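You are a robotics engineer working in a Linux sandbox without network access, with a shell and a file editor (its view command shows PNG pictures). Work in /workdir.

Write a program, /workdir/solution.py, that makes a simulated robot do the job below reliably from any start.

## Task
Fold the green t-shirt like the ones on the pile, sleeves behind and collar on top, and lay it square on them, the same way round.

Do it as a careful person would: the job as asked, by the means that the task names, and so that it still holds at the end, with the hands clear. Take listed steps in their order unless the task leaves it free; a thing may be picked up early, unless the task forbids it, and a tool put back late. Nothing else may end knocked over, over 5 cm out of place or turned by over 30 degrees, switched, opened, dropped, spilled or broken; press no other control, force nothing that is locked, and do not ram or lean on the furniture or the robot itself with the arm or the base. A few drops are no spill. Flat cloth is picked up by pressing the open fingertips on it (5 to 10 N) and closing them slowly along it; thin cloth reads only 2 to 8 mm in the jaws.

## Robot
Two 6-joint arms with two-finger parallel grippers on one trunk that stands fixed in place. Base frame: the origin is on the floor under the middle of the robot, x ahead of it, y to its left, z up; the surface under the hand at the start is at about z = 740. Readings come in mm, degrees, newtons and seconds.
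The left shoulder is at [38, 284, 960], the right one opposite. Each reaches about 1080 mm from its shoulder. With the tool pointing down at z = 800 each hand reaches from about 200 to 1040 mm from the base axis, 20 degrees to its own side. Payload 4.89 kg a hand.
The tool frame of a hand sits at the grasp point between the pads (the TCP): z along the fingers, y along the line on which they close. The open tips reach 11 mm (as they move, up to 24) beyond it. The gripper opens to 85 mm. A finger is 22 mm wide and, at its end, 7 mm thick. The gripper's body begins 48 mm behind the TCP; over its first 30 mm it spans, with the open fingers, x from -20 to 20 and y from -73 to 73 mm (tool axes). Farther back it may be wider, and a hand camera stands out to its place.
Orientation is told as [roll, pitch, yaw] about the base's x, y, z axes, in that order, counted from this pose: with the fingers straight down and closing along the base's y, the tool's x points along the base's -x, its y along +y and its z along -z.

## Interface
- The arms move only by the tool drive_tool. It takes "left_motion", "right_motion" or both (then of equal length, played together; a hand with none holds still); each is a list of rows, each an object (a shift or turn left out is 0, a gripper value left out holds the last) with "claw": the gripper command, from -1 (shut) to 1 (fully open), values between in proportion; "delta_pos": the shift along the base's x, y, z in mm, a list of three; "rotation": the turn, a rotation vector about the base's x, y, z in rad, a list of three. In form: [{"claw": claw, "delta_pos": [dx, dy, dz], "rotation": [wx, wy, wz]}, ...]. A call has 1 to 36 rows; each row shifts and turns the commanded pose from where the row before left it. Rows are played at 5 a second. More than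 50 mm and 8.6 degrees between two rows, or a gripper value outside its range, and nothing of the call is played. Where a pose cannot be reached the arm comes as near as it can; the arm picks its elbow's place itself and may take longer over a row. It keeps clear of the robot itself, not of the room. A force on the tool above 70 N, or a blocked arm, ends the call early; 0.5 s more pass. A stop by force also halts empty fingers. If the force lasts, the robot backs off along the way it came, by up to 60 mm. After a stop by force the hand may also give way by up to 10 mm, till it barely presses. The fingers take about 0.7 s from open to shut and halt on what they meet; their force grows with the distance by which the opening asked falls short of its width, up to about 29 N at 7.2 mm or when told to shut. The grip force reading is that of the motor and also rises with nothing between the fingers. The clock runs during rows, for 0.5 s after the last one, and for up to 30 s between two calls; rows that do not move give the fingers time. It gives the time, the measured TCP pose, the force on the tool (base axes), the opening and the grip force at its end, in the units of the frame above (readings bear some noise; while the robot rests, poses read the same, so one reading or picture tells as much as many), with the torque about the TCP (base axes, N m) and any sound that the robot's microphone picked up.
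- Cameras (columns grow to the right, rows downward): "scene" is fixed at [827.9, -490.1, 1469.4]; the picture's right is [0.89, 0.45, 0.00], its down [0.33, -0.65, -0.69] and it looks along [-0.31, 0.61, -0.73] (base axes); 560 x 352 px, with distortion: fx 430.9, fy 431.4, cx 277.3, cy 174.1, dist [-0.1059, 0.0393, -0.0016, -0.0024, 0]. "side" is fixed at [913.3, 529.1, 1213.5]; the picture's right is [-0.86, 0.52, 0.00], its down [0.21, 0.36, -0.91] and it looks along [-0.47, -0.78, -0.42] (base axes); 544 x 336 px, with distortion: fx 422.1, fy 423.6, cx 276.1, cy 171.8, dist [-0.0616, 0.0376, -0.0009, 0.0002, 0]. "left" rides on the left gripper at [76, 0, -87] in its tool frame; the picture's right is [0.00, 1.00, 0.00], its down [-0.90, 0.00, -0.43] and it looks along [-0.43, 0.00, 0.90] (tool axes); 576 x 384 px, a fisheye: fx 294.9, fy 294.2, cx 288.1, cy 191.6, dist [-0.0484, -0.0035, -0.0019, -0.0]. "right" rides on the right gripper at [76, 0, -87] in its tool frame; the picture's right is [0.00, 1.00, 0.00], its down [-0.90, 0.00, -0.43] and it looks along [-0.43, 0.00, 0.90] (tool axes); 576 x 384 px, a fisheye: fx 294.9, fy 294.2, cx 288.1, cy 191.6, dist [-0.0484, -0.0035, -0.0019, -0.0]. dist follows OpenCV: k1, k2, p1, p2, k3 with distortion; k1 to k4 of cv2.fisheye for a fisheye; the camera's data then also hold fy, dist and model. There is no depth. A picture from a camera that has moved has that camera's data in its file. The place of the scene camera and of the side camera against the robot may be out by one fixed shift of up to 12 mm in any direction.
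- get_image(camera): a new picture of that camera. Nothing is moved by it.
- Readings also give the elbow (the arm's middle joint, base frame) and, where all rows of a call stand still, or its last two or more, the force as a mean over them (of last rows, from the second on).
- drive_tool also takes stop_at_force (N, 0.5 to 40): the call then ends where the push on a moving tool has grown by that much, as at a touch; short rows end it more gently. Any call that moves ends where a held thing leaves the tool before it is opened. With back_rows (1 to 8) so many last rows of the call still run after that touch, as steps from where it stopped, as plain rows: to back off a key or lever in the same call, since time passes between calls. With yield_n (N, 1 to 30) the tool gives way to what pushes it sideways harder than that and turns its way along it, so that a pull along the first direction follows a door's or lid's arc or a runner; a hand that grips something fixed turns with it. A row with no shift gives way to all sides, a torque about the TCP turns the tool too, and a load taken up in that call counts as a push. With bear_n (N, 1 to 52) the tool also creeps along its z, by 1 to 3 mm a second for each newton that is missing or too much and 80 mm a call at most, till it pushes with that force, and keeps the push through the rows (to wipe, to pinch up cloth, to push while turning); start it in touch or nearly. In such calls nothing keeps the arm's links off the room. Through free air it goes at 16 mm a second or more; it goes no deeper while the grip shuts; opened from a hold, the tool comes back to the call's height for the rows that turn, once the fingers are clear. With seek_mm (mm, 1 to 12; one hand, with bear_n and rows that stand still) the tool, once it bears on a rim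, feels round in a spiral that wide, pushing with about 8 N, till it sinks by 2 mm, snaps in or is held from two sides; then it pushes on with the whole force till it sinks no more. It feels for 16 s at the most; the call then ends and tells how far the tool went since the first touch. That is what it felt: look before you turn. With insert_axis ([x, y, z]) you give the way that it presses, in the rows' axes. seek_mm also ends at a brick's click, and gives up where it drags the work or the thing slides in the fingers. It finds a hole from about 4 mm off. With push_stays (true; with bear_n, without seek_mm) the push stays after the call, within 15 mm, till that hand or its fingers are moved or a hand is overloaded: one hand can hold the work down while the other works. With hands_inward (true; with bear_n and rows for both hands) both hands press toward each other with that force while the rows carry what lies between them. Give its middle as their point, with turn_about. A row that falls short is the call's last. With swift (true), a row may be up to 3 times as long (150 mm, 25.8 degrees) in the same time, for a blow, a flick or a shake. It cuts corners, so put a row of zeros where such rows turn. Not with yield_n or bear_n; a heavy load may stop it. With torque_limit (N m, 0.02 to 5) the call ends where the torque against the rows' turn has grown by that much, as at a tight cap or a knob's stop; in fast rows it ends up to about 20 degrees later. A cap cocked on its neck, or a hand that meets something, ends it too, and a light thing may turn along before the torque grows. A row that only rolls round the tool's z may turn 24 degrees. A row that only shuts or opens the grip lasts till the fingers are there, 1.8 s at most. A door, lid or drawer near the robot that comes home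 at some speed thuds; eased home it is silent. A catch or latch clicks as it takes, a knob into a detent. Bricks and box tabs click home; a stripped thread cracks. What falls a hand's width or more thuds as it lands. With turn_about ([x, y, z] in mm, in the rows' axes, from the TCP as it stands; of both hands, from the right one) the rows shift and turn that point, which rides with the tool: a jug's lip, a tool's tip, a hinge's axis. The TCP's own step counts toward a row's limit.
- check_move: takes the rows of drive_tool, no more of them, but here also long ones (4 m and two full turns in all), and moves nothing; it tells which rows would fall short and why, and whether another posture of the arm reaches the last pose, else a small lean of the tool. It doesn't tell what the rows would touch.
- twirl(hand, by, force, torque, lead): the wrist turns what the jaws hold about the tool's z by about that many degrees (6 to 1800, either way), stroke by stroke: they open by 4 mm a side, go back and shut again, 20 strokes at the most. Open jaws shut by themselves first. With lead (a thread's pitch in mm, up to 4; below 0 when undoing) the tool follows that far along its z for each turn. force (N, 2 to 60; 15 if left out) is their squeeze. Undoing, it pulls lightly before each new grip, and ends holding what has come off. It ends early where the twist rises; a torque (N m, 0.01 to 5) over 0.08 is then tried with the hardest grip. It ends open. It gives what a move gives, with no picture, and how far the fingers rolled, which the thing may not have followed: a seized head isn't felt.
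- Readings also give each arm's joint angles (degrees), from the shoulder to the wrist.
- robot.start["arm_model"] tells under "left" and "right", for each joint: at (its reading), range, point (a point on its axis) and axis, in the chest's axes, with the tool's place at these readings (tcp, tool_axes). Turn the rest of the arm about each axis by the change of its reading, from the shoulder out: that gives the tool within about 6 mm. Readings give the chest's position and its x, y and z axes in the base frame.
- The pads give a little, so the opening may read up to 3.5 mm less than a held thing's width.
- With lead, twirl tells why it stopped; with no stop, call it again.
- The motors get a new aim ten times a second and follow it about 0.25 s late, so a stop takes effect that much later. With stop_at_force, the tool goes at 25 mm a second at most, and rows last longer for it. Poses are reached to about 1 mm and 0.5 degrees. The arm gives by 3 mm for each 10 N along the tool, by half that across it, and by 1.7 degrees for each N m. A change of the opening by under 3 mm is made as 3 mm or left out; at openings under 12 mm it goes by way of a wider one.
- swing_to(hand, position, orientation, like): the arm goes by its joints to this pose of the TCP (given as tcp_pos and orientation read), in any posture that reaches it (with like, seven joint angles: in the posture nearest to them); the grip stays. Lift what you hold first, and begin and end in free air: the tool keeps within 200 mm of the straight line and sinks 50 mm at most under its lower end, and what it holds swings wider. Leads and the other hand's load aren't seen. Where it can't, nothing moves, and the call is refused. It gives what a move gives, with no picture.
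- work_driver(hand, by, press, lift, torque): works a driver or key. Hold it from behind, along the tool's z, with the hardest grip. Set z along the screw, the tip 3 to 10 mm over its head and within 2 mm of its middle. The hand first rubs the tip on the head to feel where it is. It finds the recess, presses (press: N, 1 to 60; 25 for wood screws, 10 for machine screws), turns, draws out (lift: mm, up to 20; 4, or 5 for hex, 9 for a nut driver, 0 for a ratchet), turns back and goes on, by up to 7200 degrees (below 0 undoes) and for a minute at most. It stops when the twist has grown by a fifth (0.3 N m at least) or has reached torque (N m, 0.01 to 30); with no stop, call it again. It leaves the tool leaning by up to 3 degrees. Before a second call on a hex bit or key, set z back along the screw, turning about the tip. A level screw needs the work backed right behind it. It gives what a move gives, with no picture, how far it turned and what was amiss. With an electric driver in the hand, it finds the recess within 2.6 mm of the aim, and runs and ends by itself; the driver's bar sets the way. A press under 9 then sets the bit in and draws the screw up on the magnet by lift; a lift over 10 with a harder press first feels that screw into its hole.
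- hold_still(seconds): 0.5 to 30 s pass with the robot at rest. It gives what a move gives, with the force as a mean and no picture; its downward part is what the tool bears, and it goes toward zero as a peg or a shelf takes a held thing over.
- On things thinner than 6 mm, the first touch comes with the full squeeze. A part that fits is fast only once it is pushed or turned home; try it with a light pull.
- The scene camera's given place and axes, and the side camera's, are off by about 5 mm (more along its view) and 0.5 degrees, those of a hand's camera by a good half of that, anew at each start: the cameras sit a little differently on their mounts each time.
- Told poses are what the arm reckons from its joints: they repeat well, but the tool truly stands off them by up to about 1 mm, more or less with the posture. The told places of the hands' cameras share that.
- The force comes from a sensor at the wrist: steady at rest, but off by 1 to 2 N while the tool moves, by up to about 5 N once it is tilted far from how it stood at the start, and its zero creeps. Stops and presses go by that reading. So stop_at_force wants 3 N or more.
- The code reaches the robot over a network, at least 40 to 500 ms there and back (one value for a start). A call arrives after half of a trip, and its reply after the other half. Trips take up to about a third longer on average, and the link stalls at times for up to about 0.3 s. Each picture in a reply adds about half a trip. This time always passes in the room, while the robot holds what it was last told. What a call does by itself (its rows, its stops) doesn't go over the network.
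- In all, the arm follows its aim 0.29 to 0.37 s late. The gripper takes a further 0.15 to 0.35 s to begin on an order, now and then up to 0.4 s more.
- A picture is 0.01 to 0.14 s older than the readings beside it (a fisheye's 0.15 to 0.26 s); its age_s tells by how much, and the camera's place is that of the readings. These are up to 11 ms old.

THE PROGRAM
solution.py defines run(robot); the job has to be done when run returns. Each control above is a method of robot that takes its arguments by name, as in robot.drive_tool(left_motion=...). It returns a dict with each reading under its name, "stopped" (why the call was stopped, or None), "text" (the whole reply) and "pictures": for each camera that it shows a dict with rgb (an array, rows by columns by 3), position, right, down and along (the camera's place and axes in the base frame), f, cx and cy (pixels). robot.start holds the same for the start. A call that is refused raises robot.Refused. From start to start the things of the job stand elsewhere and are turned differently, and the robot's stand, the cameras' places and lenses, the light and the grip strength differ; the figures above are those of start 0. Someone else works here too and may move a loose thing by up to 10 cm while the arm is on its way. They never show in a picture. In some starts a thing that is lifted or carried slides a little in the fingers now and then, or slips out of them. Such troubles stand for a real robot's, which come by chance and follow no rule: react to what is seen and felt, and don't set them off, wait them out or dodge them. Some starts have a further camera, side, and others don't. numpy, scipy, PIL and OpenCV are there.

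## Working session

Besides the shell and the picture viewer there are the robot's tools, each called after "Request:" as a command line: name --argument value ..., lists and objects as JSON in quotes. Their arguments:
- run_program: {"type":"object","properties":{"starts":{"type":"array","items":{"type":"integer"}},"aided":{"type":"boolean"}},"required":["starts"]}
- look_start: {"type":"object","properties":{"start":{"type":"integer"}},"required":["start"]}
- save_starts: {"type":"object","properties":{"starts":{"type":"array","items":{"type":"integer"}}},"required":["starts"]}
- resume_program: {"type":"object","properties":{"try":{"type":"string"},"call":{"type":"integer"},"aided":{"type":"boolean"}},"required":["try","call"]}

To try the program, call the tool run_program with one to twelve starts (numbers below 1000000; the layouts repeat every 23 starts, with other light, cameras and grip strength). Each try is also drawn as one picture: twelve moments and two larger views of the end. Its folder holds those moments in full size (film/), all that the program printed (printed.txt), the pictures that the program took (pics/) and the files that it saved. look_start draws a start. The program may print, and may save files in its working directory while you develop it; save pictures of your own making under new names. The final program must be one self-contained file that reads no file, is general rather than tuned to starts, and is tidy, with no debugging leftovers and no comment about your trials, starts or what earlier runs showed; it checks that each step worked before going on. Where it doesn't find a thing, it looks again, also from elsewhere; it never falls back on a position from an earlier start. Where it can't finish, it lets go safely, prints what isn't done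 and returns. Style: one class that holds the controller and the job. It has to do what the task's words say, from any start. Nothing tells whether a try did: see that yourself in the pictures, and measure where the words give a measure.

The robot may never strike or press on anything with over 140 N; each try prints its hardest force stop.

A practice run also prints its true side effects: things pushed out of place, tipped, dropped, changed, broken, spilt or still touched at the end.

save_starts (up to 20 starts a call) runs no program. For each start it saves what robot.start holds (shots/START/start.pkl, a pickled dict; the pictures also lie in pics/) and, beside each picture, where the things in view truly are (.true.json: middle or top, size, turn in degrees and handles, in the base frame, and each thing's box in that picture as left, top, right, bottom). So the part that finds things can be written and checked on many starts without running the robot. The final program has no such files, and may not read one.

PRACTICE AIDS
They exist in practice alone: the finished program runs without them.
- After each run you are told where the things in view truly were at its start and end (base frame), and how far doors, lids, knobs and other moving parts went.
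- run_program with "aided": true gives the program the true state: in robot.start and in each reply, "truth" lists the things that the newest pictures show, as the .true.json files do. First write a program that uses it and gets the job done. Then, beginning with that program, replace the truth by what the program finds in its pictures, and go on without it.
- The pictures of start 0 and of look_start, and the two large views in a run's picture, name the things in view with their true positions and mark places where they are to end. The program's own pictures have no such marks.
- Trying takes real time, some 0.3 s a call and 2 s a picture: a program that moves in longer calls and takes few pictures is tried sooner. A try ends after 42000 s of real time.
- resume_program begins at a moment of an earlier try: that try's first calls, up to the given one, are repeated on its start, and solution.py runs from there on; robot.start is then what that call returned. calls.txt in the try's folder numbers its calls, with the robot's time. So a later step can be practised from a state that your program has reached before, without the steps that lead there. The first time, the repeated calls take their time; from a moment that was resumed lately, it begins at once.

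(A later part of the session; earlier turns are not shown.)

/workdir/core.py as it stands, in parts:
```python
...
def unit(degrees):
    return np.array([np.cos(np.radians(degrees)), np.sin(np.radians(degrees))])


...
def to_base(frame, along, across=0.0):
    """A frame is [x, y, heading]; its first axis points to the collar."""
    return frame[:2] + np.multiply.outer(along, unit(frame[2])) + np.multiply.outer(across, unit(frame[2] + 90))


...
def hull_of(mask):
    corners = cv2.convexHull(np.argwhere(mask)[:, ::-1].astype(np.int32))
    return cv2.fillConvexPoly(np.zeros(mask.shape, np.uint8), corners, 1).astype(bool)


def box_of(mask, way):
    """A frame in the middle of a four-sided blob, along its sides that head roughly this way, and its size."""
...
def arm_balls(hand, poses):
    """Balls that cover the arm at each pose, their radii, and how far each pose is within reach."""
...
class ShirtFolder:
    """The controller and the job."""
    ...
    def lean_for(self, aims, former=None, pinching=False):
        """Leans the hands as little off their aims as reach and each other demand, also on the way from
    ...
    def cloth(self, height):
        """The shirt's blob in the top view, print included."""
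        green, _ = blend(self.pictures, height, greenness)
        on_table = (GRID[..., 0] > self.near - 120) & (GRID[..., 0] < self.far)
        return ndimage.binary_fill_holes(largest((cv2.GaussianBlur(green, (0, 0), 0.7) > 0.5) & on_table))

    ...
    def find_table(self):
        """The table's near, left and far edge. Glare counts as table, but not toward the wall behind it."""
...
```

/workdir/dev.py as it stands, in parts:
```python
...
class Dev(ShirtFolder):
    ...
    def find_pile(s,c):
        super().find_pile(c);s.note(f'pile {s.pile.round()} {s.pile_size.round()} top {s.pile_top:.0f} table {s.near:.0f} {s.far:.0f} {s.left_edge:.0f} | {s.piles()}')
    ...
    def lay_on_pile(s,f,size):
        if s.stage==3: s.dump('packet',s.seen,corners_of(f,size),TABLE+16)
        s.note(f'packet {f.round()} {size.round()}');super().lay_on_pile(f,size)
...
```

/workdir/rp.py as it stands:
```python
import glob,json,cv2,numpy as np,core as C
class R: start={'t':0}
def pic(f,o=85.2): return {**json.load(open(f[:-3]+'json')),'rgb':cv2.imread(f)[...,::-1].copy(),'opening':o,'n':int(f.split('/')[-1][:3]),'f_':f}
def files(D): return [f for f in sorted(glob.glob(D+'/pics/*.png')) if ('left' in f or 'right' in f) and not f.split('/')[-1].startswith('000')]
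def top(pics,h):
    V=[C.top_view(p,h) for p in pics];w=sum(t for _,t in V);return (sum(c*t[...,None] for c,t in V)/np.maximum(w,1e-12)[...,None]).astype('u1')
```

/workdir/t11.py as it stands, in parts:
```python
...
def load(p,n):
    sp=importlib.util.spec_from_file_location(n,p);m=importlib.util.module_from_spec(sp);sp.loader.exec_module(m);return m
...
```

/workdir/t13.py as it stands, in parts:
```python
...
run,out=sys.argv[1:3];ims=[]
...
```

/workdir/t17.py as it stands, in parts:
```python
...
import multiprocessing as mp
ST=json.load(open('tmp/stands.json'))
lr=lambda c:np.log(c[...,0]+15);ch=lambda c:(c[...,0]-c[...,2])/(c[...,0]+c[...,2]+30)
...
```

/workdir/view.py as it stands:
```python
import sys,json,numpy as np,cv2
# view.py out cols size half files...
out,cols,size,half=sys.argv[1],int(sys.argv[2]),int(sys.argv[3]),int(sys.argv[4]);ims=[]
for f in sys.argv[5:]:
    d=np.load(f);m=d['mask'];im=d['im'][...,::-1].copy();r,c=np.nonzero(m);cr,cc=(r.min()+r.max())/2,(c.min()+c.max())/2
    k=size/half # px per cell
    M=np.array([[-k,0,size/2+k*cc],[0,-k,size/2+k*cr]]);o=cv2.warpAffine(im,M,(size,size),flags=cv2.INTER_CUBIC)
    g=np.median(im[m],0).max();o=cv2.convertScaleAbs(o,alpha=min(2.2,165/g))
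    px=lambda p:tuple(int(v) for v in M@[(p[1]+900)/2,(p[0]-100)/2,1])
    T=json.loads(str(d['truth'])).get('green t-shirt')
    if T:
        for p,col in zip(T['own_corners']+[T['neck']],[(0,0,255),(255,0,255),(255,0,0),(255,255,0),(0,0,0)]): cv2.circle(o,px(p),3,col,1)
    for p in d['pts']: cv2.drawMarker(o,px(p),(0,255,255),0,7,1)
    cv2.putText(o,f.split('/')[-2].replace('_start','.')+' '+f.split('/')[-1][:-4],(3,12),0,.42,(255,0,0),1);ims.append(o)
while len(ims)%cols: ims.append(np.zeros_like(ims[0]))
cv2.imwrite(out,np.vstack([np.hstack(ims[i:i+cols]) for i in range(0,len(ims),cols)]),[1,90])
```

```bash
cd /workdir && python3 view.py tmp/a.jpg 6 300 330 tmp/lk/255_{01..25}.npz; python3 view.py tmp/b.jpg 6 300 330 tmp/lk/269_{01..24}.npz; cat t13.py; ls runs/016_start255
```

```text
import sys,glob,json,numpy as np,cv2,core as C
from scipy import ndimage
# t13.py run out  start:x,y,yaw ... : last two right-hand pictures laid out in the TRUE pile frame (189 x 229 box drawn), with measures
run,out=sys.argv[1:3];ims=[]
for a in sys.argv[3:]:
    s,p=a.split(':');x,y,yaw=map(float,p.split(','));P=np.array([x,y,yaw+90]);pics=[]
    for f in sorted(glob.glob(f'runs/{run}_start{s}/pics/*_right.png'))[-2:]:
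        J=json.load(open(f[:-3]+'json'));pics.append({**J,'rgb':cv2.imread(f)[...,::-1].copy(),'opening':85.2})
    h=797;V=[C.top_view(q,h) for q in pics];w=sum(t for _,t in V);im=sum(c*t[...,None] for c,t in V)/np.maximum(w,1e-12)[...,None]
    m=ndimage.binary_fill_holes(C.largest(cv2.GaussianBlur(C.blend(pics,h,C.greenness)[0],(0,0),.7)>.5))
    fr,size=C.box_of(C.hull_of(m),P[2]);l=C.to_frame(fr,C.outline_of(m));sd=l[np.abs(l[:,0])<.35*size[0],1];size[1]=np.median(sd[sd>0])-np.median(sd[sd<0])
    L=C.to_frame(P,C.outline_of(m));ext=np.r_[L.max(0)-[114.5,94.5],-L.min(0)-[114.5,94.5]]
    print(s,'size',size.round().astype(int),'turn %.1f'%(fr[2]-P[2]),'outermost vs pile edge [collar,left,fold,right]',ext.round().astype(int),'sticks',int(round((np.abs(l)-size/2).max())),'fill %.2f'%(C.area_of(m)/size.prod()))
    g=np.mgrid[165:-165:400j,165:-165:400j];pts=C.to_base(P,g[0],g[1]);o=np.dstack([C.sample(im[...,k],pts) for k in(2,1,0)])
    o=cv2.convertScaleAbs(o,alpha=min(2,160/np.median(im[m],0).max()));k=400/330
    cv2.rectangle(o,(int(200-94.5*k),int(200-114.5*k)),(int(200+94.5*k),int(200+114.5*k)),(0,0,0),1);cv2.putText(o,s,(3,14),0,.5,(255,0,0),1);ims.append(o)
while len(ims)%4: ims.append(0*ims[0])
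cv2.imwrite(out,np.vstack([np.hstack(ims[i:i+4]) for i in range(0,len(ims),4)]))
calls.txt
film
film.png
pics
printed.txt
solution.py
```

View /workdir/tmp/a.jpg

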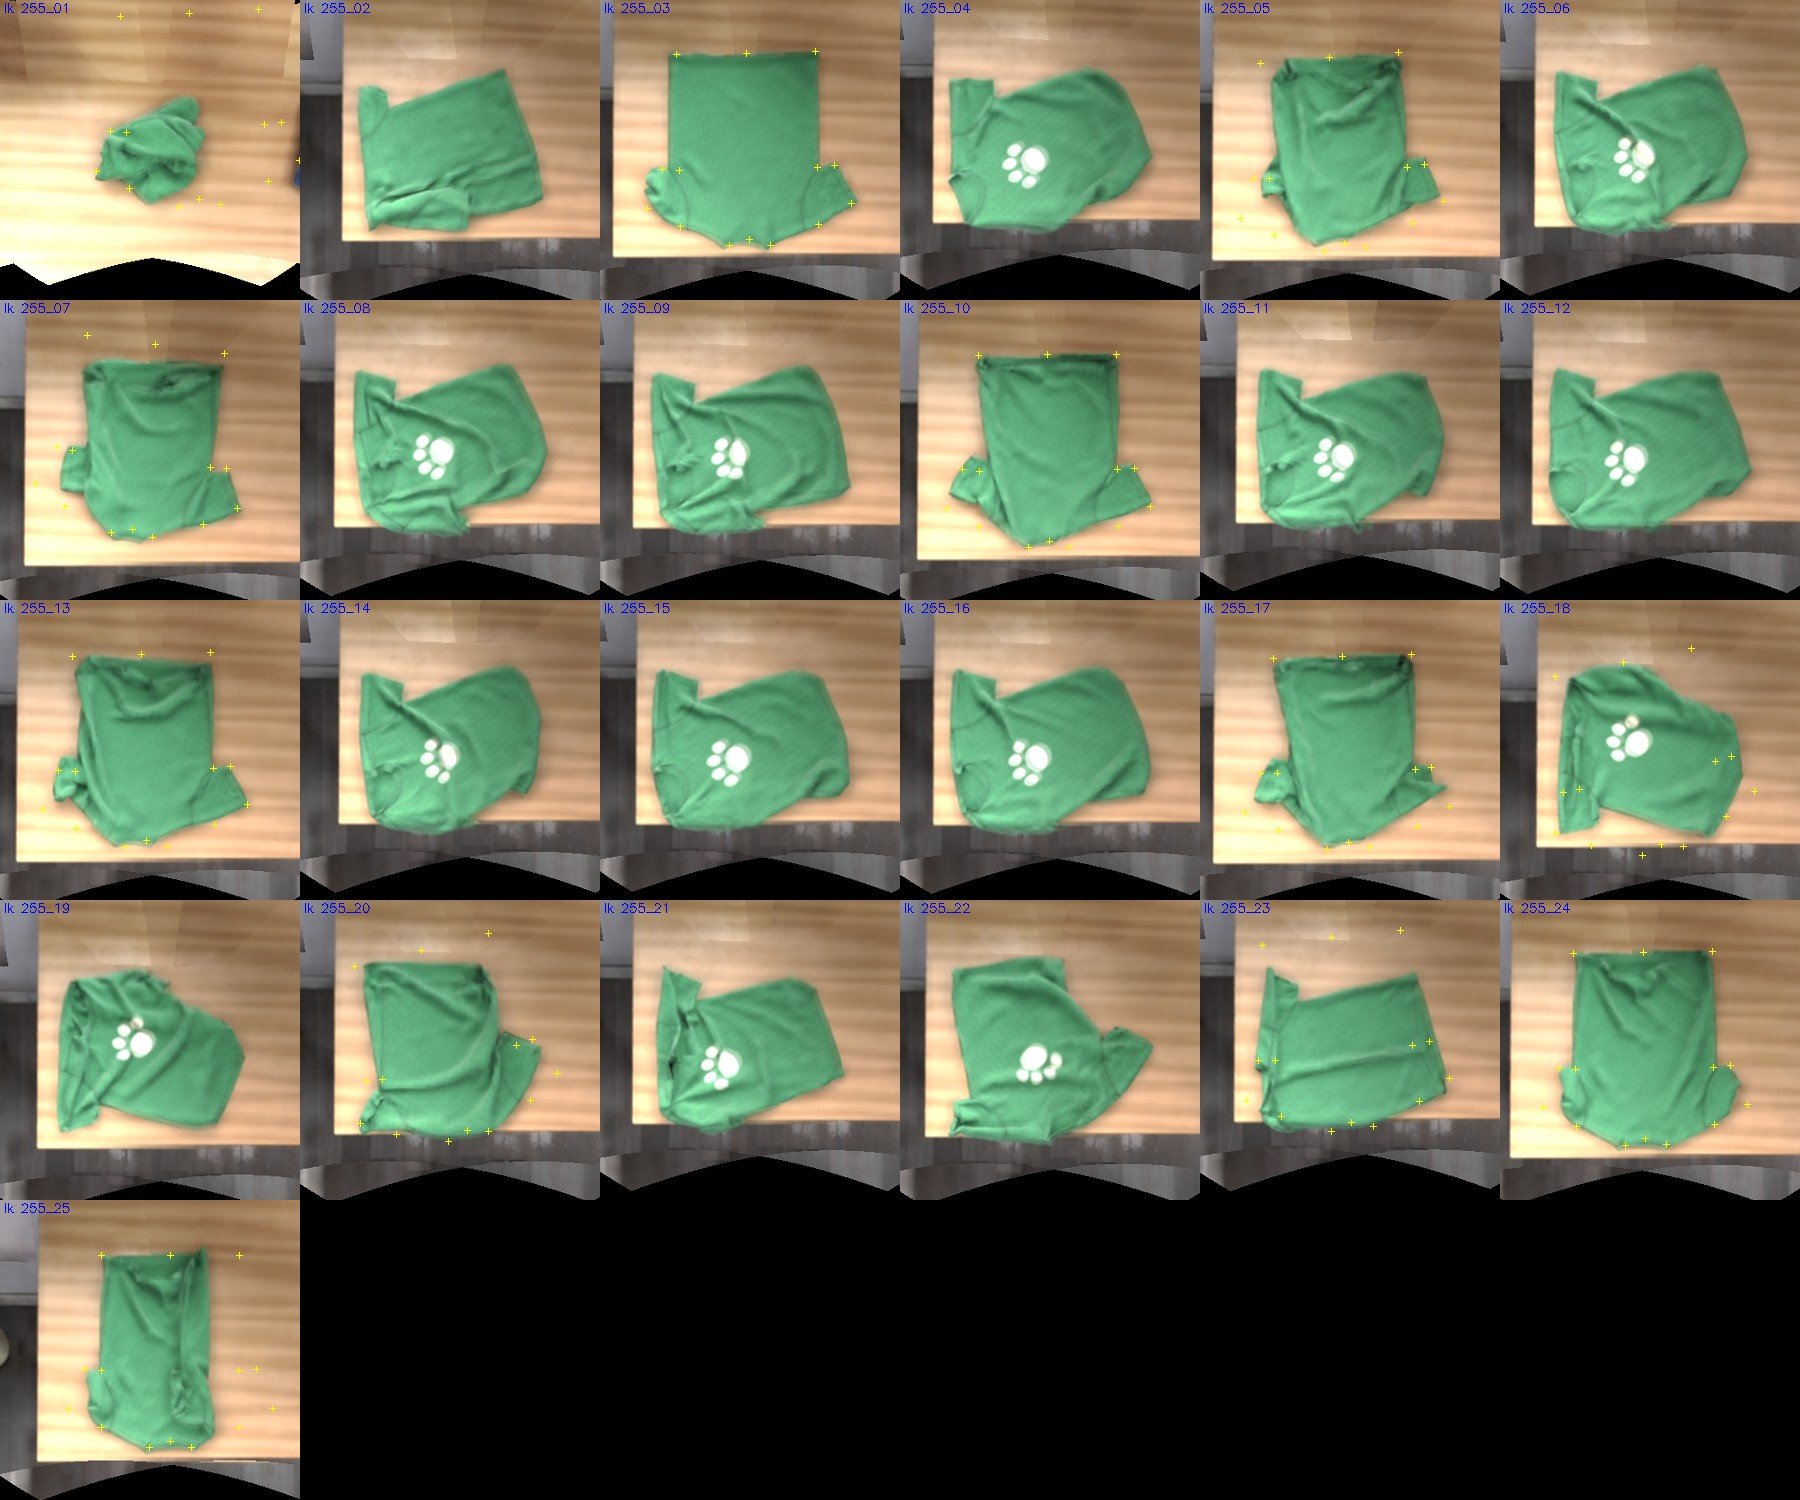

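View /workdir/tmp/b.jpg

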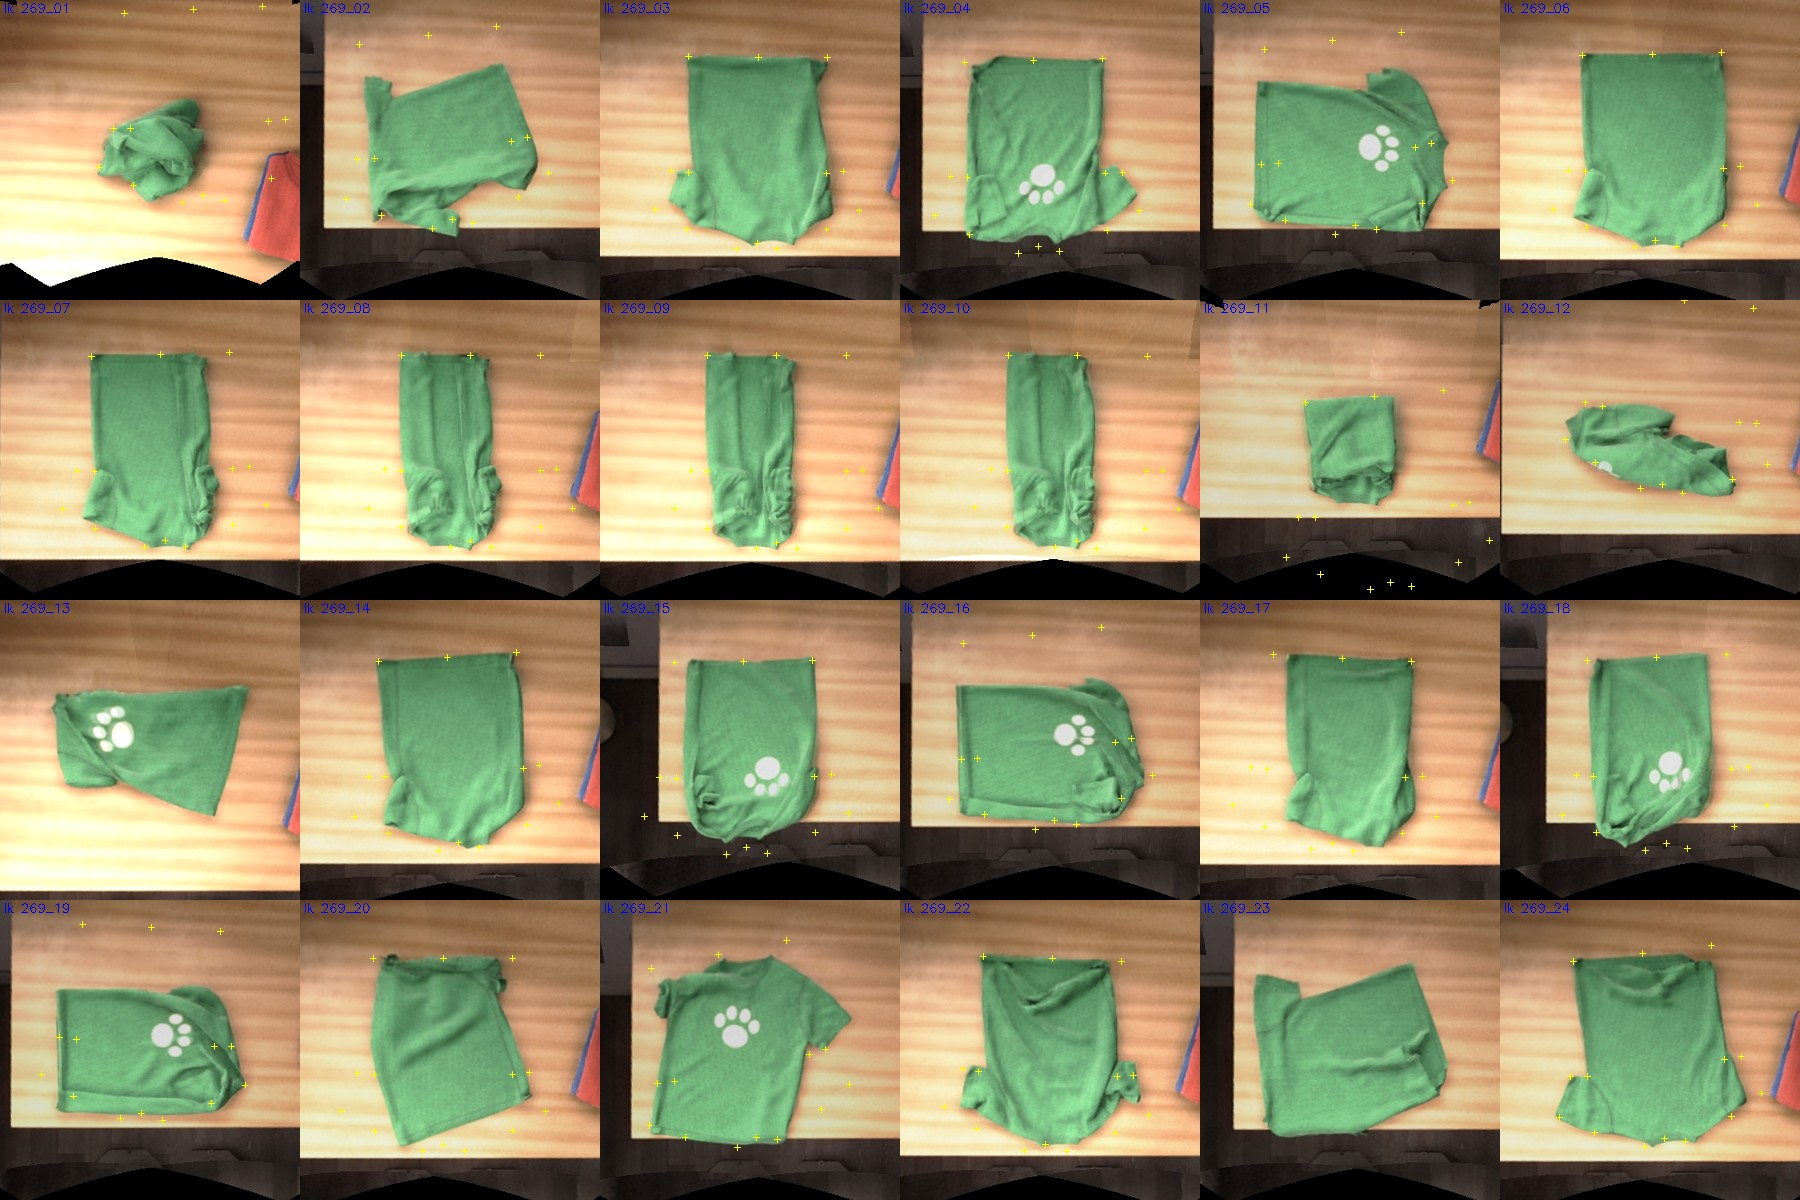

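```bash
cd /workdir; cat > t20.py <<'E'
from rp import *
ST=json.load(open('tmp/stands.json'))
D='runs/016_start260';fs=files(D);T=ST['7']
f=C.ShirtFolder(R);f.pictures=[pic(x) for x in fs[:4]];f.find_table();print(f.near,f.far,f.left_edge)
f.look_at_pile=lambda c:None
print([x.split('/')[-1][:-4] for x in fs[-30:]])
for i in range(len(fs)-4,len(fs)-26,-4):
    f.pictures=[pic(x) for x in fs[i:i+2]];f.find_pile(np.array(T['pile']));f.width=1.39*f.pile_size[0]
    f.pictures=[pic(x) for x in fs[i+2:i+4]];m=f.cloth(756);frame,size=C.box_of(C.hull_of(m),180.)
    print(f.pile.round(1),f.pile_size.round(),round(f.pile_top),frame.round(),size.round())
orig=f.plan_grips
def pg(ch,limit=np.inf):
    g=ch[0][1]
    for k in range(9):
        o=[]
        for yl in(-90,90):
          for yr in(-90,90):
            aims={h:np.array(g[h][1][k],float)+[0,0,0,y,0,0] for h,y in(('left',yl),('right',yr))}
            o.append((round(f.lean_for(aims,None,k==0)[0],0),[round(f.lean_for({h:aims[h]},None,k==0)[0],0) for h in aims]))
        print(k,np.round(g['left'][1][k]),np.round(g['right'][1][k][:3]),[(float(a),[float(x) for x in b]) for a,b in o])
    return orig(ch,limit)
f.plan_grips=pg
try: f.lay_on_pile(frame,size)
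except Exception as e: print(repr(e))
E
python3 t20.py; cat dev.py; cat var.py; cat mockall.sh
```

```text
494.0 1198.0 388.0
['072_right', '073_left', '082_left', '083_right', '086_right', '087_left', '095_right', '098_right', '100_left', '101_right', '104_right', '106_right', '108_left', '109_right', '112_right', '114_right', '116_left', '117_right', '120_right', '122_right', '124_left', '125_right', '128_right', '130_right', '132_left', '133_right', '136_right', '138_right', '140_left', '141_right']
[ 720.7 -382.4  -10. ] [219. 178.] 782 [623.  -7. 185.] [232. 183.]
[ 720.9 -382.2  -10. ] [220. 178.] 780 [623.  -7. 185.] [232. 183.]
[ 720.7 -382.3  -10.1] [219. 178.] 782 [623.  -7. 185.] [232. 184.]
[ 719.6 -381.8   -9.9] [217. 176.] 786 [623.  -7. 185.] [232. 183.]
[ 720.9 -382.3  -10. ] [220. 178.] 781 [623.  -7. 185.] [232. 182.]
[ 720.7 -382.6  -10. ] [219. 177.] 783 [623.  -7. 185.] [232. 183.]
0 [728.  71. 740.   0.  12.   1.] [741. -65. 740.] [(20.0, [0.0, 0.0]), (0.0, [0.0, 0.0]), (48.0, [0.0, 0.0]), (20.0, [0.0, 0.0])]
1 [670.  66. 830.   0.   0.   0.] [683. -70. 830.] [(22.0, [0.0, 0.0]), (0.0, [0.0, 0.0]), (43.0, [0.0, 0.0]), (22.0, [0.0, 0.0])]
2 [ 590.   58. 1032.    0.    0.    0.] [ 603.  -78. 1032.] [(22.0, [0.0, 0.0]), (0.0, [0.0, 0.0]), (43.0, [0.0, 0.0]), (22.0, [0.0, 0.0])]
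3 [ 857. -337. 1017.  -15.    0.    0.] [ 833. -472. 1017.] [(inf, [inf, 0.0]), (inf, [inf, 0.0]), (inf, [inf, 0.0]), (inf, [inf, 0.0])]
4 [ 857. -337.  972.  -15.    0.    0.] [ 833. -472.  972.] [(62.0, [62.0, 0.0]), (62.0, [62.0, 0.0]), (62.0, [62.0, 0.0]), (62.0, [62.0, 0.0])]
5 [ 783. -324.  892.  -15.    0.    0.] [ 759. -459.  892.] [(33.0, [33.0, 0.0]), (33.0, [33.0, 0.0]), (43.0, [33.0, 0.0]), (33.0, [33.0, 0.0])]
6 [ 715. -312.  832.  -15.    0.    0.] [ 691. -447.  832.] [(33.0, [22.0, 0.0]), (22.0, [22.0, 0.0]), (43.0, [22.0, 0.0]), (22.0, [22.0, 0.0])]
7 [ 661. -302.  803.  -15.    0.    0.] [ 637. -437.  803.] [(22.0, [12.0, 0.0]), (12.0, [12.0, 0.0]), (43.0, [12.0, 0.0]), (22.0, [12.0, 0.0])]
8 [ 646. -300.  797.  -15.    0.    0.] [ 622. -435.  797.] [(22.0, [12.0, 0.0]), (12.0, [12.0, 0.0]), (43.0, [12.0, 0.0]), (22.0, [12.0, 0.0])]
RuntimeError('the pile is out of reach')


import time, json, traceback, os
class Dev(ShirtFolder):
    STOPFLAT=0;REDO=0;RELAY=0;SECOND={};MODE=''
    def __init__(s, robot):
        super().__init__(robot); s.t0=time.time(); s.k=0; s.truth={t['name']:t for t in robot.start.get('truth',[])};s.stacks=0
        s.__dict__.update(VAR.get('all',{}));v=VAR.get(os.getcwd().split('start')[-1].split('/')[-1].rstrip('abcdefghijklmnopqrstuvwxyz').split('x')[0],{});s.note('VAR %s'%v);s.__dict__.update(v)
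    def note(s,text):
        open('log.txt','a').write(f"[{s.state['t']:.0f}s w{time.time()-s.t0:.0f}] {text}\n")
        if text.startswith('setback'): open('tb.txt','a').write(f"[{s.state['t']:.0f}] "+traceback.format_exc()+s.state['text']+'\n')
        if 'done:' in text[:10]: print(text)
    def snap(s,hand):
        r=s.robot.get_image(camera=hand)
        for t in r.get('truth',[]) or []: s.truth[t['name']]=t
        return {**r['pictures'][hand],'opening':s.state[f'{hand}_finger_gap']}
    def extra(s,*cams):
        for c in cams:
            if c in s.robot.start['pictures']:
                for t in s.robot.get_image(camera=c).get('truth',[]) or []: s.truth[t['name']]=t
    def dump(s,tag,mask,pts=(),h=TABLE+3):
        views=[top_view(p,h) for p in s.pictures];w=sum(t for _,t in views)
        im=(sum(c*t[...,None] for c,t in views)/np.maximum(w,1e-12)[...,None]).astype('u1')
        s.k+=1;g=s.truth.get('green t-shirt',{})
        np.savez_compressed(f'v{s.k:02d}_{tag}.npz',im=im,mask=mask,pts=np.array(pts),truth=json.dumps(s.truth),table=[s.near,s.far,s.left_edge],pile=np.r_[s.pile,s.pile_size,s.pile_top],t=s.state['t'])
        s.note(f"view {s.k} {tag} area {mask.sum()*4/1e3:.0f} top {g.get('top_z')} open {g.get('lies_open')}")
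    def piles(s): return ' '.join(f"{n[7:-8]} {t['centre'][:2]} {t['yaw']}" for n,t in s.truth.items() if n.startswith('folded'))
    def find_pile(s,c):
        super().find_pile(c);s.note(f'pile {s.pile.round()} {s.pile_size.round()} top {s.pile_top:.0f} table {s.near:.0f} {s.far:.0f} {s.left_edge:.0f} | {s.piles()}')
    def slide_pile(s,*a):
        super().slide_pile(*a);s.extra('scene');s.note(f'slid {np.round(a[:2])} {s.pose("right").round()} | {s.piles()}')
    def find_shirt(s):
        m=super().find_shirt();s.seen=m;return m
    def recognise(s,mask):
        f,fo=super().recognise(mask)
        if f is not None: s.dump(('flat','side','strip')[len(fo)],mask,to_base(f,*s.shape(fo).T),TABLE+s.VIEWS[s.stage][2]);s.note(f'fit {f.round()} mis {s.misfits(mask,f,fo).round()}')
        elif s.stage>=0:
            k=(1,-1)[:s.stage];g=fit_shape(mask,s.shape(k),range(168,193,3));s.note(f'nofit stage {s.stage} {g.round()} mis {s.misfits(mask,g,k).round()}')
        if f is not None and s.stacks and s.STOPFLAT: s.LAST_STEP=0;raise RuntimeError('STOPFLAT')
        return f,fo
    def pick_grips(s,mask):
        p,hem=super().pick_grips(mask);s.dump('u',mask,p,TABLE+s.VIEWS[s.stage][2]);s.note(f'hem {hem} chord {np.linalg.norm(p[0]-p[1]):.0f}');return p,hem
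    def spread(s,*a):
        super().spread(*a);s.note(f'lay {s.last_lay} face_up {a[1]}')
    def pinch(s,plan,*a,**k):
        s.note('plan '+str({h:np.array(t)[[0,len(t)//2,-1]].round().astype(int).tolist() for h,t in plan.items()}))
        super().pinch(plan,*a,**k);s.note('pinched '+' '.join(f"{h[0]} {s.state[h+'_finger_gap']} z{s.pose(h)[2]:.0f}" for h in plan))
    def let_go(s,hands,*a,**k):
        s.note('let go '+' '.join(f"{h[0]} {s.state[h+'_finger_gap']}" for h in hands)+f' {k or ""}')
        if s.stage>=3: s.extra('scene','side')
        super().let_go(hands,*a,**k)
    def move(s,*a,**k):
        super().move(*a,**k)
        if s.stage>=3 and len(s.gripping)==2: s.note('gaps '+' '.join(f"{h[0]} {s.state[h+'_finger_gap']}" for h in HANDS)+f" z {s.pose('right')[2]:.0f} pull {s.tension():.1f}")
    def check_grips(s):
        super().check_grips()
        if s.stage>=3 and s.pose('right')[2]>950 and s.pose('right')[1]<s.pile[1]: s.extra('scene','side')
    def lay_on_pile(s,f,size):
        if s.stage==3: s.dump('packet',s.seen,corners_of(f,size),TABLE+16)
        s.note(f'packet {f.round()} {size.round()}');super().lay_on_pile(f,size)
    def faults(s,mask,h):
        f,size,F=super().faults(mask,h);s.extra('scene','side');s.dump('done',mask,corners_of(s.pile,s.pile_size+10),h);s.stacks+=1
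        s.note(f'final off {to_frame(s.pile,f[:2]).round()} turn {f[2]-s.pile[2]:.1f} size {size.round()} faults {np.round(list(F.values()),2)} | {s.piles()}')
        if s.RELAY and max(F.values())<.85 and s.state['t']<s.LAST_REDO: s.RELAY=0;F[list(F)[0]]=1.1;s.note('FORCED relay')
        elif s.REDO and max(F.values())<.85: s.REDO=0;F[list(F)[6]]=1.1;s.note('FORCED redo')
        return f,size,F
    def drag_away(s,*a):
        if s.stage==4: s.REDO=0;s.__dict__.update(s.SECOND)
        s.note('drag away');super().drag_away(*a)
    def step(s):
        if s.MODE=='push' and s.place is not None:
            s.place=s.work_place();s.bring_pile_in_reach();s.wrong=[];return
        super().step()
def run(robot):
    d=Dev(robot)
    try: d.run()
    except Exception as e:
        d.note(traceback.format_exc()+d.state['text']);print('EXC',str(e)[:100])
    d.extra('scene','side');d.note('end '+d.piles())
VAR={'all':{}}
#!/bin/bash
# mockall.sh layouts... : runs the mock on two cores
printf '%s\n' "$@" | OMP_NUM_THREADS=1 OPENBLAS_NUM_THREADS=1 xargs -P 2 -n 1 python3 /workdir/mock.py 2>&1
```

```bash
cd /workdir && cat mock.py
```

```text
import sys,json,pickle,os,time,importlib.util,numpy as np,cv2
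from scipy.spatial.transform import Rotation as Rot
spec=importlib.util.spec_from_file_location('sol','/workdir/solution.py');S=importlib.util.module_from_spec(spec);spec.loader.exec_module(S)
ST=json.load(open('/workdir/tmp/stands.json'))
HALF=S.ShirtFolder.HALF*304
def full(h): return np.vstack([h,(h*[1,-1])[::-1]])
class Refused(Exception): pass
class Mock:
    Refused=Refused
    def __init__(s,n,flip=False):
        s.S=dict(ST[str(n)]);s.S['pile']=np.array(s.S['pile'],float);s.slip=-1;s.grabs=0;s.home=s.S['pile'].copy();s.stopped=None;s.start=pickle.load(open(f'/workdir/shots/{n}/start.pkl','rb'));s.st={k:v for k,v in s.start.items() if k!='pictures'}
        s.p={h:np.array(s.st[h+'_tcp_pos']) for h in S.HANDS};s.R={h:Rot.identity() for h in S.HANDS};s.gap={h:85.2 for h in S.HANDS}
        s.t=0;s.stage=0;s.c=np.array(s.S['heap']);a=np.linspace(0,6.28,20);s.poly=S.to_base(np.r_[s.c,-55.],np.cos(a)*130,np.sin(a)*85);s.hem=[s.c,s.c]
        s.start['truth']=s.truth();s.flip=flip;s.minroom=999;s.minslack=999;s.calls=0
        cam=s.start['pictures']['left'];r,c=np.indices((384,576));u=(c-cam['cx'])/cam['f'];v=(r-cam['cy'])/cam['fy'];d=np.hypot(u,v)+1e-9;t=d.copy()
        for _ in range(8): t=d/np.polyval([*cam['dist'][3::-1],1],t*t)
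        t=np.minimum(t,1.5);s.rays=np.dstack([u/d*np.sin(t),v/d*np.sin(t),np.cos(t)]);s.cam=cam;s.white=False;s.cz=742
    def truth(s):
        return [dict(name='folded red t-shirt',centre=[*s.S['pile'].round().tolist(),771],yaw=0),dict(name='green t-shirt',own_corners=[[*s.hem[0],741],[*s.hem[1],741],[0,0,0],[0,0,0]])]
    def reply(s):
        o=dict(t=s.t,stopped=s.stopped,text='',pictures={},truth=s.truth())
        d=np.linalg.norm(s.p['left']-s.p['right']);T=max(0,d-272)*.2*(s.gap['left']<5 and s.gap['right']<5 and s.stage<2)
        for h in S.HANDS:
            o[h+'_tcp_pos']=s.p[h].round(1).tolist();o[h+'_orientation']=s.R[h].as_euler('xyz',degrees=True).round(1).tolist();o[h+'_finger_gap']=s.gap[h]
            o[h+'_wrist_force']=(-S.SIDE[h]*T*(s.p['left']-s.p['right'])/d).tolist();o[h+'_grasp_force']=0
        return o
    def pose(s,h):
        f=S.ShirtFolder.__new__(S.ShirtFolder);f.state=s.reply();return S.ShirtFolder.pose(f,h)
    def drive_tool(s,left_motion=None,right_motion=None,**kw):
        M={h:m for h,m in(('left',left_motion),('right',right_motion)) if m};n={len(m) for m in M.values()};assert len(n)==1;n=n.pop();assert 1<=n<=36
        json.dumps([M,kw]);s.calls+=1;rel=[];s.stopped=None
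        if 'bear_n' in kw: s.grabs+=1;s.since=0
        for i in range(n):
            for h,m in M.items():
                dp=np.array(m[i].get('delta_pos',[0,0,0]),float);dr=np.array(m[i].get('rotation',[0,0,0]),float)
                assert np.linalg.norm(dp)<=50 and np.degrees(np.linalg.norm(dr))<=8.6,(dp,dr)
                s.p[h]=s.p[h]+dp;s.R[h]=Rot.from_rotvec(dr)*s.R[h]
                if 'claw' in m[i]:
                    g=(m[i]['claw']+1)*42.6;assert -1<=m[i]['claw']<=1
                    if s.gap[h]<5 and g>10 and 'bear_n' not in kw: rel.append(h)
                    s.gap[h]=max(g,3)
            q=s.pose('right')
            if s.gap['right']>80 and q[2]<750:
                P=np.r_[s.S['pile'],s.S['yaw']];u=S.to_frame(P,q[:2]);pen=np.array([114,94])+11-abs(u)
                if (pen>0).all():
                    k=np.argmin(pen);d=-np.sign(u[k])*pen[k]*S.unit(P[2]+90*k);s.S['pile']=s.S['pile']+d
                    if s.stage==6: s.poly=s.poly+d;s.f[:2]+=d
            if 'bear_n' not in kw and s.grabs==s.slip:
                s.since+=1
                if s.since==s.at: s.gap['left']=0.;s.stopped='slip';s.slip=-1;s.lost=True;return s.reply()
            (a,r,sa),(b,_,sb)=[S.arm_balls(h,s.pose(h)) for h in S.HANDS];room=S.room_between(a,b,r)[0]
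            if room<5 and room<s.minroom-3: print('   !! room',round(room),s.pose('left').round(),s.pose('right').round())
            if min(sa,sb)<-14 and min(sa,sb)<s.minslack-5: print('   !! slack',sa,sb,s.pose('left').round(),s.pose('right').round())
            s.minroom=min(s.minroom,room);s.minslack=min(s.minslack,sa[0],sb[0])
        s.t+=n*.2+.8
        if s.stage<2 and len(M)==2 and s.gap['left']<5 and s.gap['right']<5 and s.p['left'][2]<800 and 'bear_n' not in kw and not rel:
            L,R=s.pose('left')[:2],s.pose('right')[:2];m=(L+R)/2;line=S.heading(L-R)
            if abs(S.wrap(line-90))>45:
                k=1 if abs(line)>90 else -1;s.f=np.r_[S.to_base(np.r_[m,90],-330,-15*k),90+20*k];q=S.to_base(s.f,*full(HALF).T);q[:,1]=np.minimum(q[:,1],m[1]+10);s.poly=q;s.white=(k<0)!=s.flip;s.stage=0
            else: s.f=np.r_[m+(15,0),180];s.poly=S.to_base(s.f,*full(HALF).T);s.white=False;s.stage=1
        if rel: s.released(rel)
        return s.reply()
    def released(s,hs):
        p=s.pose(hs[0])[:2]
        if getattr(s,'lost',0) and s.stage>=2 and len(hs)==2: s.lost=0;return
        if len(hs)==1 and (s.stage in(0,1,5,6)):
            s.lost=0;a=np.linspace(0,6.28,20);s.poly=S.to_base(np.r_[p-(0,210),90.],np.cos(a)*220,np.sin(a)*60);s.stage=0;s.cz=742;s.white=False;return
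        if s.stage==0:
            s.stage=1
        elif s.stage==1: s.stage=2
        elif s.stage in(2,3):
            s.part=getattr(s,'part',0)+len(hs)
            if s.part>=2:
                s.part=0;q=S.to_frame(s.f,s.poly);k=np.sign(S.to_frame(s.f,p)[1]) if len(hs)==2 and 0 else (1 if s.stage==2 else -1)
                q[:,1]=k*np.minimum(k*q[:,1],90);s.poly=S.to_base(s.f,*q.T);s.stage+=1
        elif s.stage==4:
            s.part+=len(hs)
            if s.part<2 and len(hs)<2: return
            q=S.to_frame(s.f,s.poly)
            if S.to_frame(s.f,p)[0]<200: q=q[q[:,0]>100];q=np.vstack([[(203,90)],q,[(203,-90)]]);q[:,0]=406-q[:,0]
            else: q[:,0]=np.maximum(q[:,0],196)
            s.poly=S.to_base(s.f,*q.T);s.stage=5
        elif s.stage in(5,6) and 'right' in hs:
            s.poly=S.to_base(np.r_[s.S['pile'],s.S['yaw']],*full(np.array([(-113,0),(-113,93),(90,93),(114,54),(97,28),(96,0.)])).T);s.cz=790;s.stage=6;s.white=True;s.f=np.r_[S.to_base(np.r_[s.S['pile'],s.S['yaw']],-290.),s.S['yaw']]
    def get_image(s,camera):
        s.t+=.4;o=s.reply()
        if camera not in S.HANDS: return o
        A=s.R[camera].as_matrix()@np.diag([-1,1,-1]);pos=s.p[camera]+A@[76,0,-87];ax=[A@v for v in([0,1,0],[-.9026,0,-.4305],[-.4305,0,.9026])]
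        d=s.rays@np.array(ax);im=np.full((384,576,3),60,'u1')
        def paint(poly,z,col):
            k=np.where(d[...,2]<-.01,(z-pos[2])/np.minimum(d[...,2],-.01),1e5);P=pos[:2]+d[...,:2]*k[...,None]
            m=np.zeros((1400,2400),'u1');cv2.fillPoly(m,[np.round(np.c_[poly[:,1]+1200,poly[:,0]]).astype('i4')],255)
            im[cv2.remap(m,(P[...,1]+1200).astype('f4'),P[...,0].astype('f4'),cv2.INTER_LINEAR)>127]=col
        n,l=s.S['near'],s.S['left'];paint(np.array([(n,l),(n+700,l),(n+700,-1190),(n,-1190)]),740,(220,170,110))
        paint(S.to_base(np.r_[s.S['pile'],s.S['yaw']],*full(np.array([(-109,0),(-109,88),(90,88),(109,54),(97,28),(96,0.)])).T),778,(190,70,65))
        paint(s.poly,s.cz,(70,150,90))
        if s.white: paint(S.to_base(s.f,*full(np.array([(210,0),(210,25),(260,25),(260,0.)])).T),s.cz,(240,240,240))
        o['pictures']={camera:{**s.cam,'rgb':im,'position':pos,'right':ax[0],'down':ax[1],'along':ax[2]}};return o
if __name__=='__main__':
    import shutil
    for a in sys.argv[1:]:
        D='/workdir/tmp/mock/'+a;shutil.rmtree(D,True);os.makedirs(D);os.chdir(D)
        w=a.rstrip('f').split('x');m=Mock(int(w[0])%23,a.endswith('f'));m.slip,m.at=(int(w[1]),int(w[2])) if len(w)>1 else (-1,0);t=time.time();S.run(m);print('RESULT',a,'stage',m.stage,'t',round(m.t),'calls',m.calls,'room',round(m.minroom),'slack',round(m.minslack),'pile off',(m.S['pile']-m.home).round(),'setbacks',open('log.txt').read().count('setback'),'cpu',round(time.time()-t))
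```

```bash
cd /workdir && cat > t21.py <<'E'
from rp import *
ST=json.load(open('tmp/stands.json'))
for k,T in ST.items():
    P=np.r_[T['pile'],T['yaw']];c=C.to_base(P,126,70)
    sl=[int(C.arm_balls('left',[*c,782+235,P[2]-90,*(l*C.unit(135))])[2][0]) for l in(22,33,43,50,56,62)]
    if sl[1]<0: print(k,T,sl)
E
python3 t21.py; grep -h "" runs/016_start273/calls.txt | sed -n 1,200p | cut -c1-160 | sed -n 28,50p
```

```text
2 {'near': 448, 'left': 300, 'pile': [764.0, -506.0], 'yaw': -15.0, 'heap': [771.0, -96.0]} [-252, -207, -173, -154, -141, -132]
5 {'near': 496, 'left': 396, 'pile': [750.0, -385.0], 'yaw': -12.0, 'heap': [801.0, -78.0]} [-154, -107, -72, -52, -39, -30]
6 {'near': 496, 'left': 332, 'pile': [808.0, -502.0], 'yaw': 26.0, 'heap': [737.0, -37.0]} [-183, -137, -102, -82, -69, -60]
7 {'near': 516, 'left': 412, 'pile': [722.0, -378.0], 'yaw': -11.0, 'heap': [780.0, -71.0]} [-127, -80, -45, -25, -12, -2]
8 {'near': 500, 'left': 448, 'pile': [790.0, -412.0], 'yaw': 13.0, 'heap': [707.0, 47.0]} [-143, -96, -61, -41, -28, -19]
10 {'near': 440, 'left': 444, 'pile': [642.0, -418.0], 'yaw': 9.0, 'heap': [747.0, 74.0]} [-54, -7, 29, 49, 63, 73]
12 {'near': 500, 'left': 436, 'pile': [822.0, -339.0], 'yaw': -26.0, 'heap': [823.0, -26.0]} [-204, -158, -123, -104, -91, -82]
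13 {'near': 396, 'left': 352, 'pile': [721.0, -354.0], 'yaw': -25.0, 'heap': [746.0, -29.0]} [-138, -92, -56, -36, -23, -14]
15 {'near': 260, 'left': 344, 'pile': [488.0, -490.0], 'yaw': -27.0, 'heap': [535.0, -119.0]} [-103, -57, -23, -4, 8, 17]
16 {'near': 396, 'left': 384, 'pile': [613.0, -367.0], 'yaw': -17.0, 'heap': [744.0, -60.0]} [-58, -11, 24, 44, 58, 68]
19 {'near': 400, 'left': 436, 'pile': [730.0, -425.0], 'yaw': 3.0, 'heap': [720.0, 63.0]} [-132, -86, -50, -30, -17, -8]
22 {'near': 204, 'left': 384, 'pile': [483.0, -488.0], 'yaw': -31.0, 'heap': [481.0, -69.0]} [-107, -62, -27, -8, 3, 12]
28 63.8 s drive_tool
29 64.2 s get_image
30 64.8 s get_image
31 71.1 s drive_tool
32 71.5 s get_image
33 72.4 s get_image
34 74.6 s drive_tool
35 77.8 s drive_tool
36 82.7 s drive_tool
37 84.5 s drive_tool
38 86.2 s drive_tool
39 88.0 s drive_tool
40 93.9 s drive_tool
41 95.5 s drive_tool
42 97.2 s drive_tool
43 100.9 s drive_tool
44 101.3 s get_image
45 101.8 s get_image
46 108.7 s drive_tool
47 109.0 s get_image
48 110.0 s get_image
49 112.2 s drive_tool
50 115.5 s drive_tool
```

```bash
cd /workdir && cat > t22.py <<'E'
import json,glob,sys,subprocess
ST=json.load(open('tmp/stands.json'));run=sys.argv[1]
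a=[]
for D in sorted(glob.glob(f'runs/{run}_*')):
    s=int(D.split('start')[1]);T=ST[str(s%23)]
    if 'done: the shirt lies' in open(D+'/printed.txt').read(): a.append(f"{s}:{T['pile'][0]},{T['pile'][1]},{T['yaw']-90}")
subprocess.run(['python3','t13.py',run,f'tmp/fin{run}.jpg',*a])
E
python3 t22.py 015; python3 t22.py 016
```

```text
230 size [221 177] turn 0.8 outermost vs pile edge [collar,left,fold,right] [-8 -5 -3  3] sticks 4 fill 0.94
231 size [228 196] turn 1.0 outermost vs pile edge [collar,left,fold,right] [-12   9   9   9] sticks 6 fill 0.93
233 size [224 190] turn -0.7 outermost vs pile edge [collar,left,fold,right] [-7  4 -3 11] sticks 9 fill 0.92
234 size [226 187] turn -0.7 outermost vs pile edge [collar,left,fold,right] [-6 -1  0  3] sticks 2 fill 0.93
239 size [230 189] turn -0.6 outermost vs pile edge [collar,left,fold,right] [-13   1  12  14] sticks 8 fill 0.91
240 size [231 187] turn -1.3 outermost vs pile edge [collar,left,fold,right] [-12  -7  11  11] sticks 4 fill 0.91
241 size [227 191] turn -5.1 outermost vs pile edge [collar,left,fold,right] [-8  2  3 12] sticks 5 fill 0.92
244 size [230 178] turn -0.6 outermost vs pile edge [collar,left,fold,right] [-11   5  10  -3] sticks 8 fill 0.93
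245 size [227 188] turn -2.8 outermost vs pile edge [collar,left,fold,right] [-13  -1   6   9] sticks 4 fill 0.93
247 size [221 189] turn -1.9 outermost vs pile edge [collar,left,fold,right] [-6  5 -4  3] sticks 3 fill 0.93
248 size [224 182] turn 1.1 outermost vs pile edge [collar,left,fold,right] [-2 -5 -7  5] sticks 4 fill 0.96
252 size [216 194] turn -1.7 outermost vs pile edge [collar,left,fold,right] [-12   7  -3   7] sticks 6 fill 0.91
255 size [240 193] turn 1.1 outermost vs pile edge [collar,left,fold,right] [ 12 -16  -4  34] sticks 6 fill 0.93
256 size [221 198] turn 3.6 outermost vs pile edge [collar,left,fold,right] [-12  10   4   8] sticks 5 fill 0.92
258 size [215 185] turn 7.2 outermost vs pile edge [collar,left,fold,right] [-14   9   7   3] sticks 3 fill 0.93
259 size [226 198] turn 2.6 outermost vs pile edge [collar,left,fold,right] [-4 17  1  1] sticks 6 fill 0.91
265 size [228 179] turn 5.3 outermost vs pile edge [collar,left,fold,right] [-8 -2 11  7] sticks 6 fill 0.95
266 size [229 197] turn 3.1 outermost vs pile edge [collar,left,fold,right] [-5 12  6 18] sticks 10 fill 0.92
269 size [236 195] turn -2.1 outermost vs pile edge [collar,left,fold,right] [ 5  3  0 14] sticks 8 fill 0.93
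272 size [228 187] turn 5.4 outermost vs pile edge [collar,left,fold,right] [-13   2  13  11] sticks 5 fill 0.93
273 size [244 176] turn 6.2 outermost vs pile edge [collar,left,fold,right] [6 1 9 2] sticks 6 fill 0.95
274 size [217 195] turn 3.6 outermost vs pile edge [collar,left,fold,right] [-6 10 -7 11] sticks 8 fill 0.91
```

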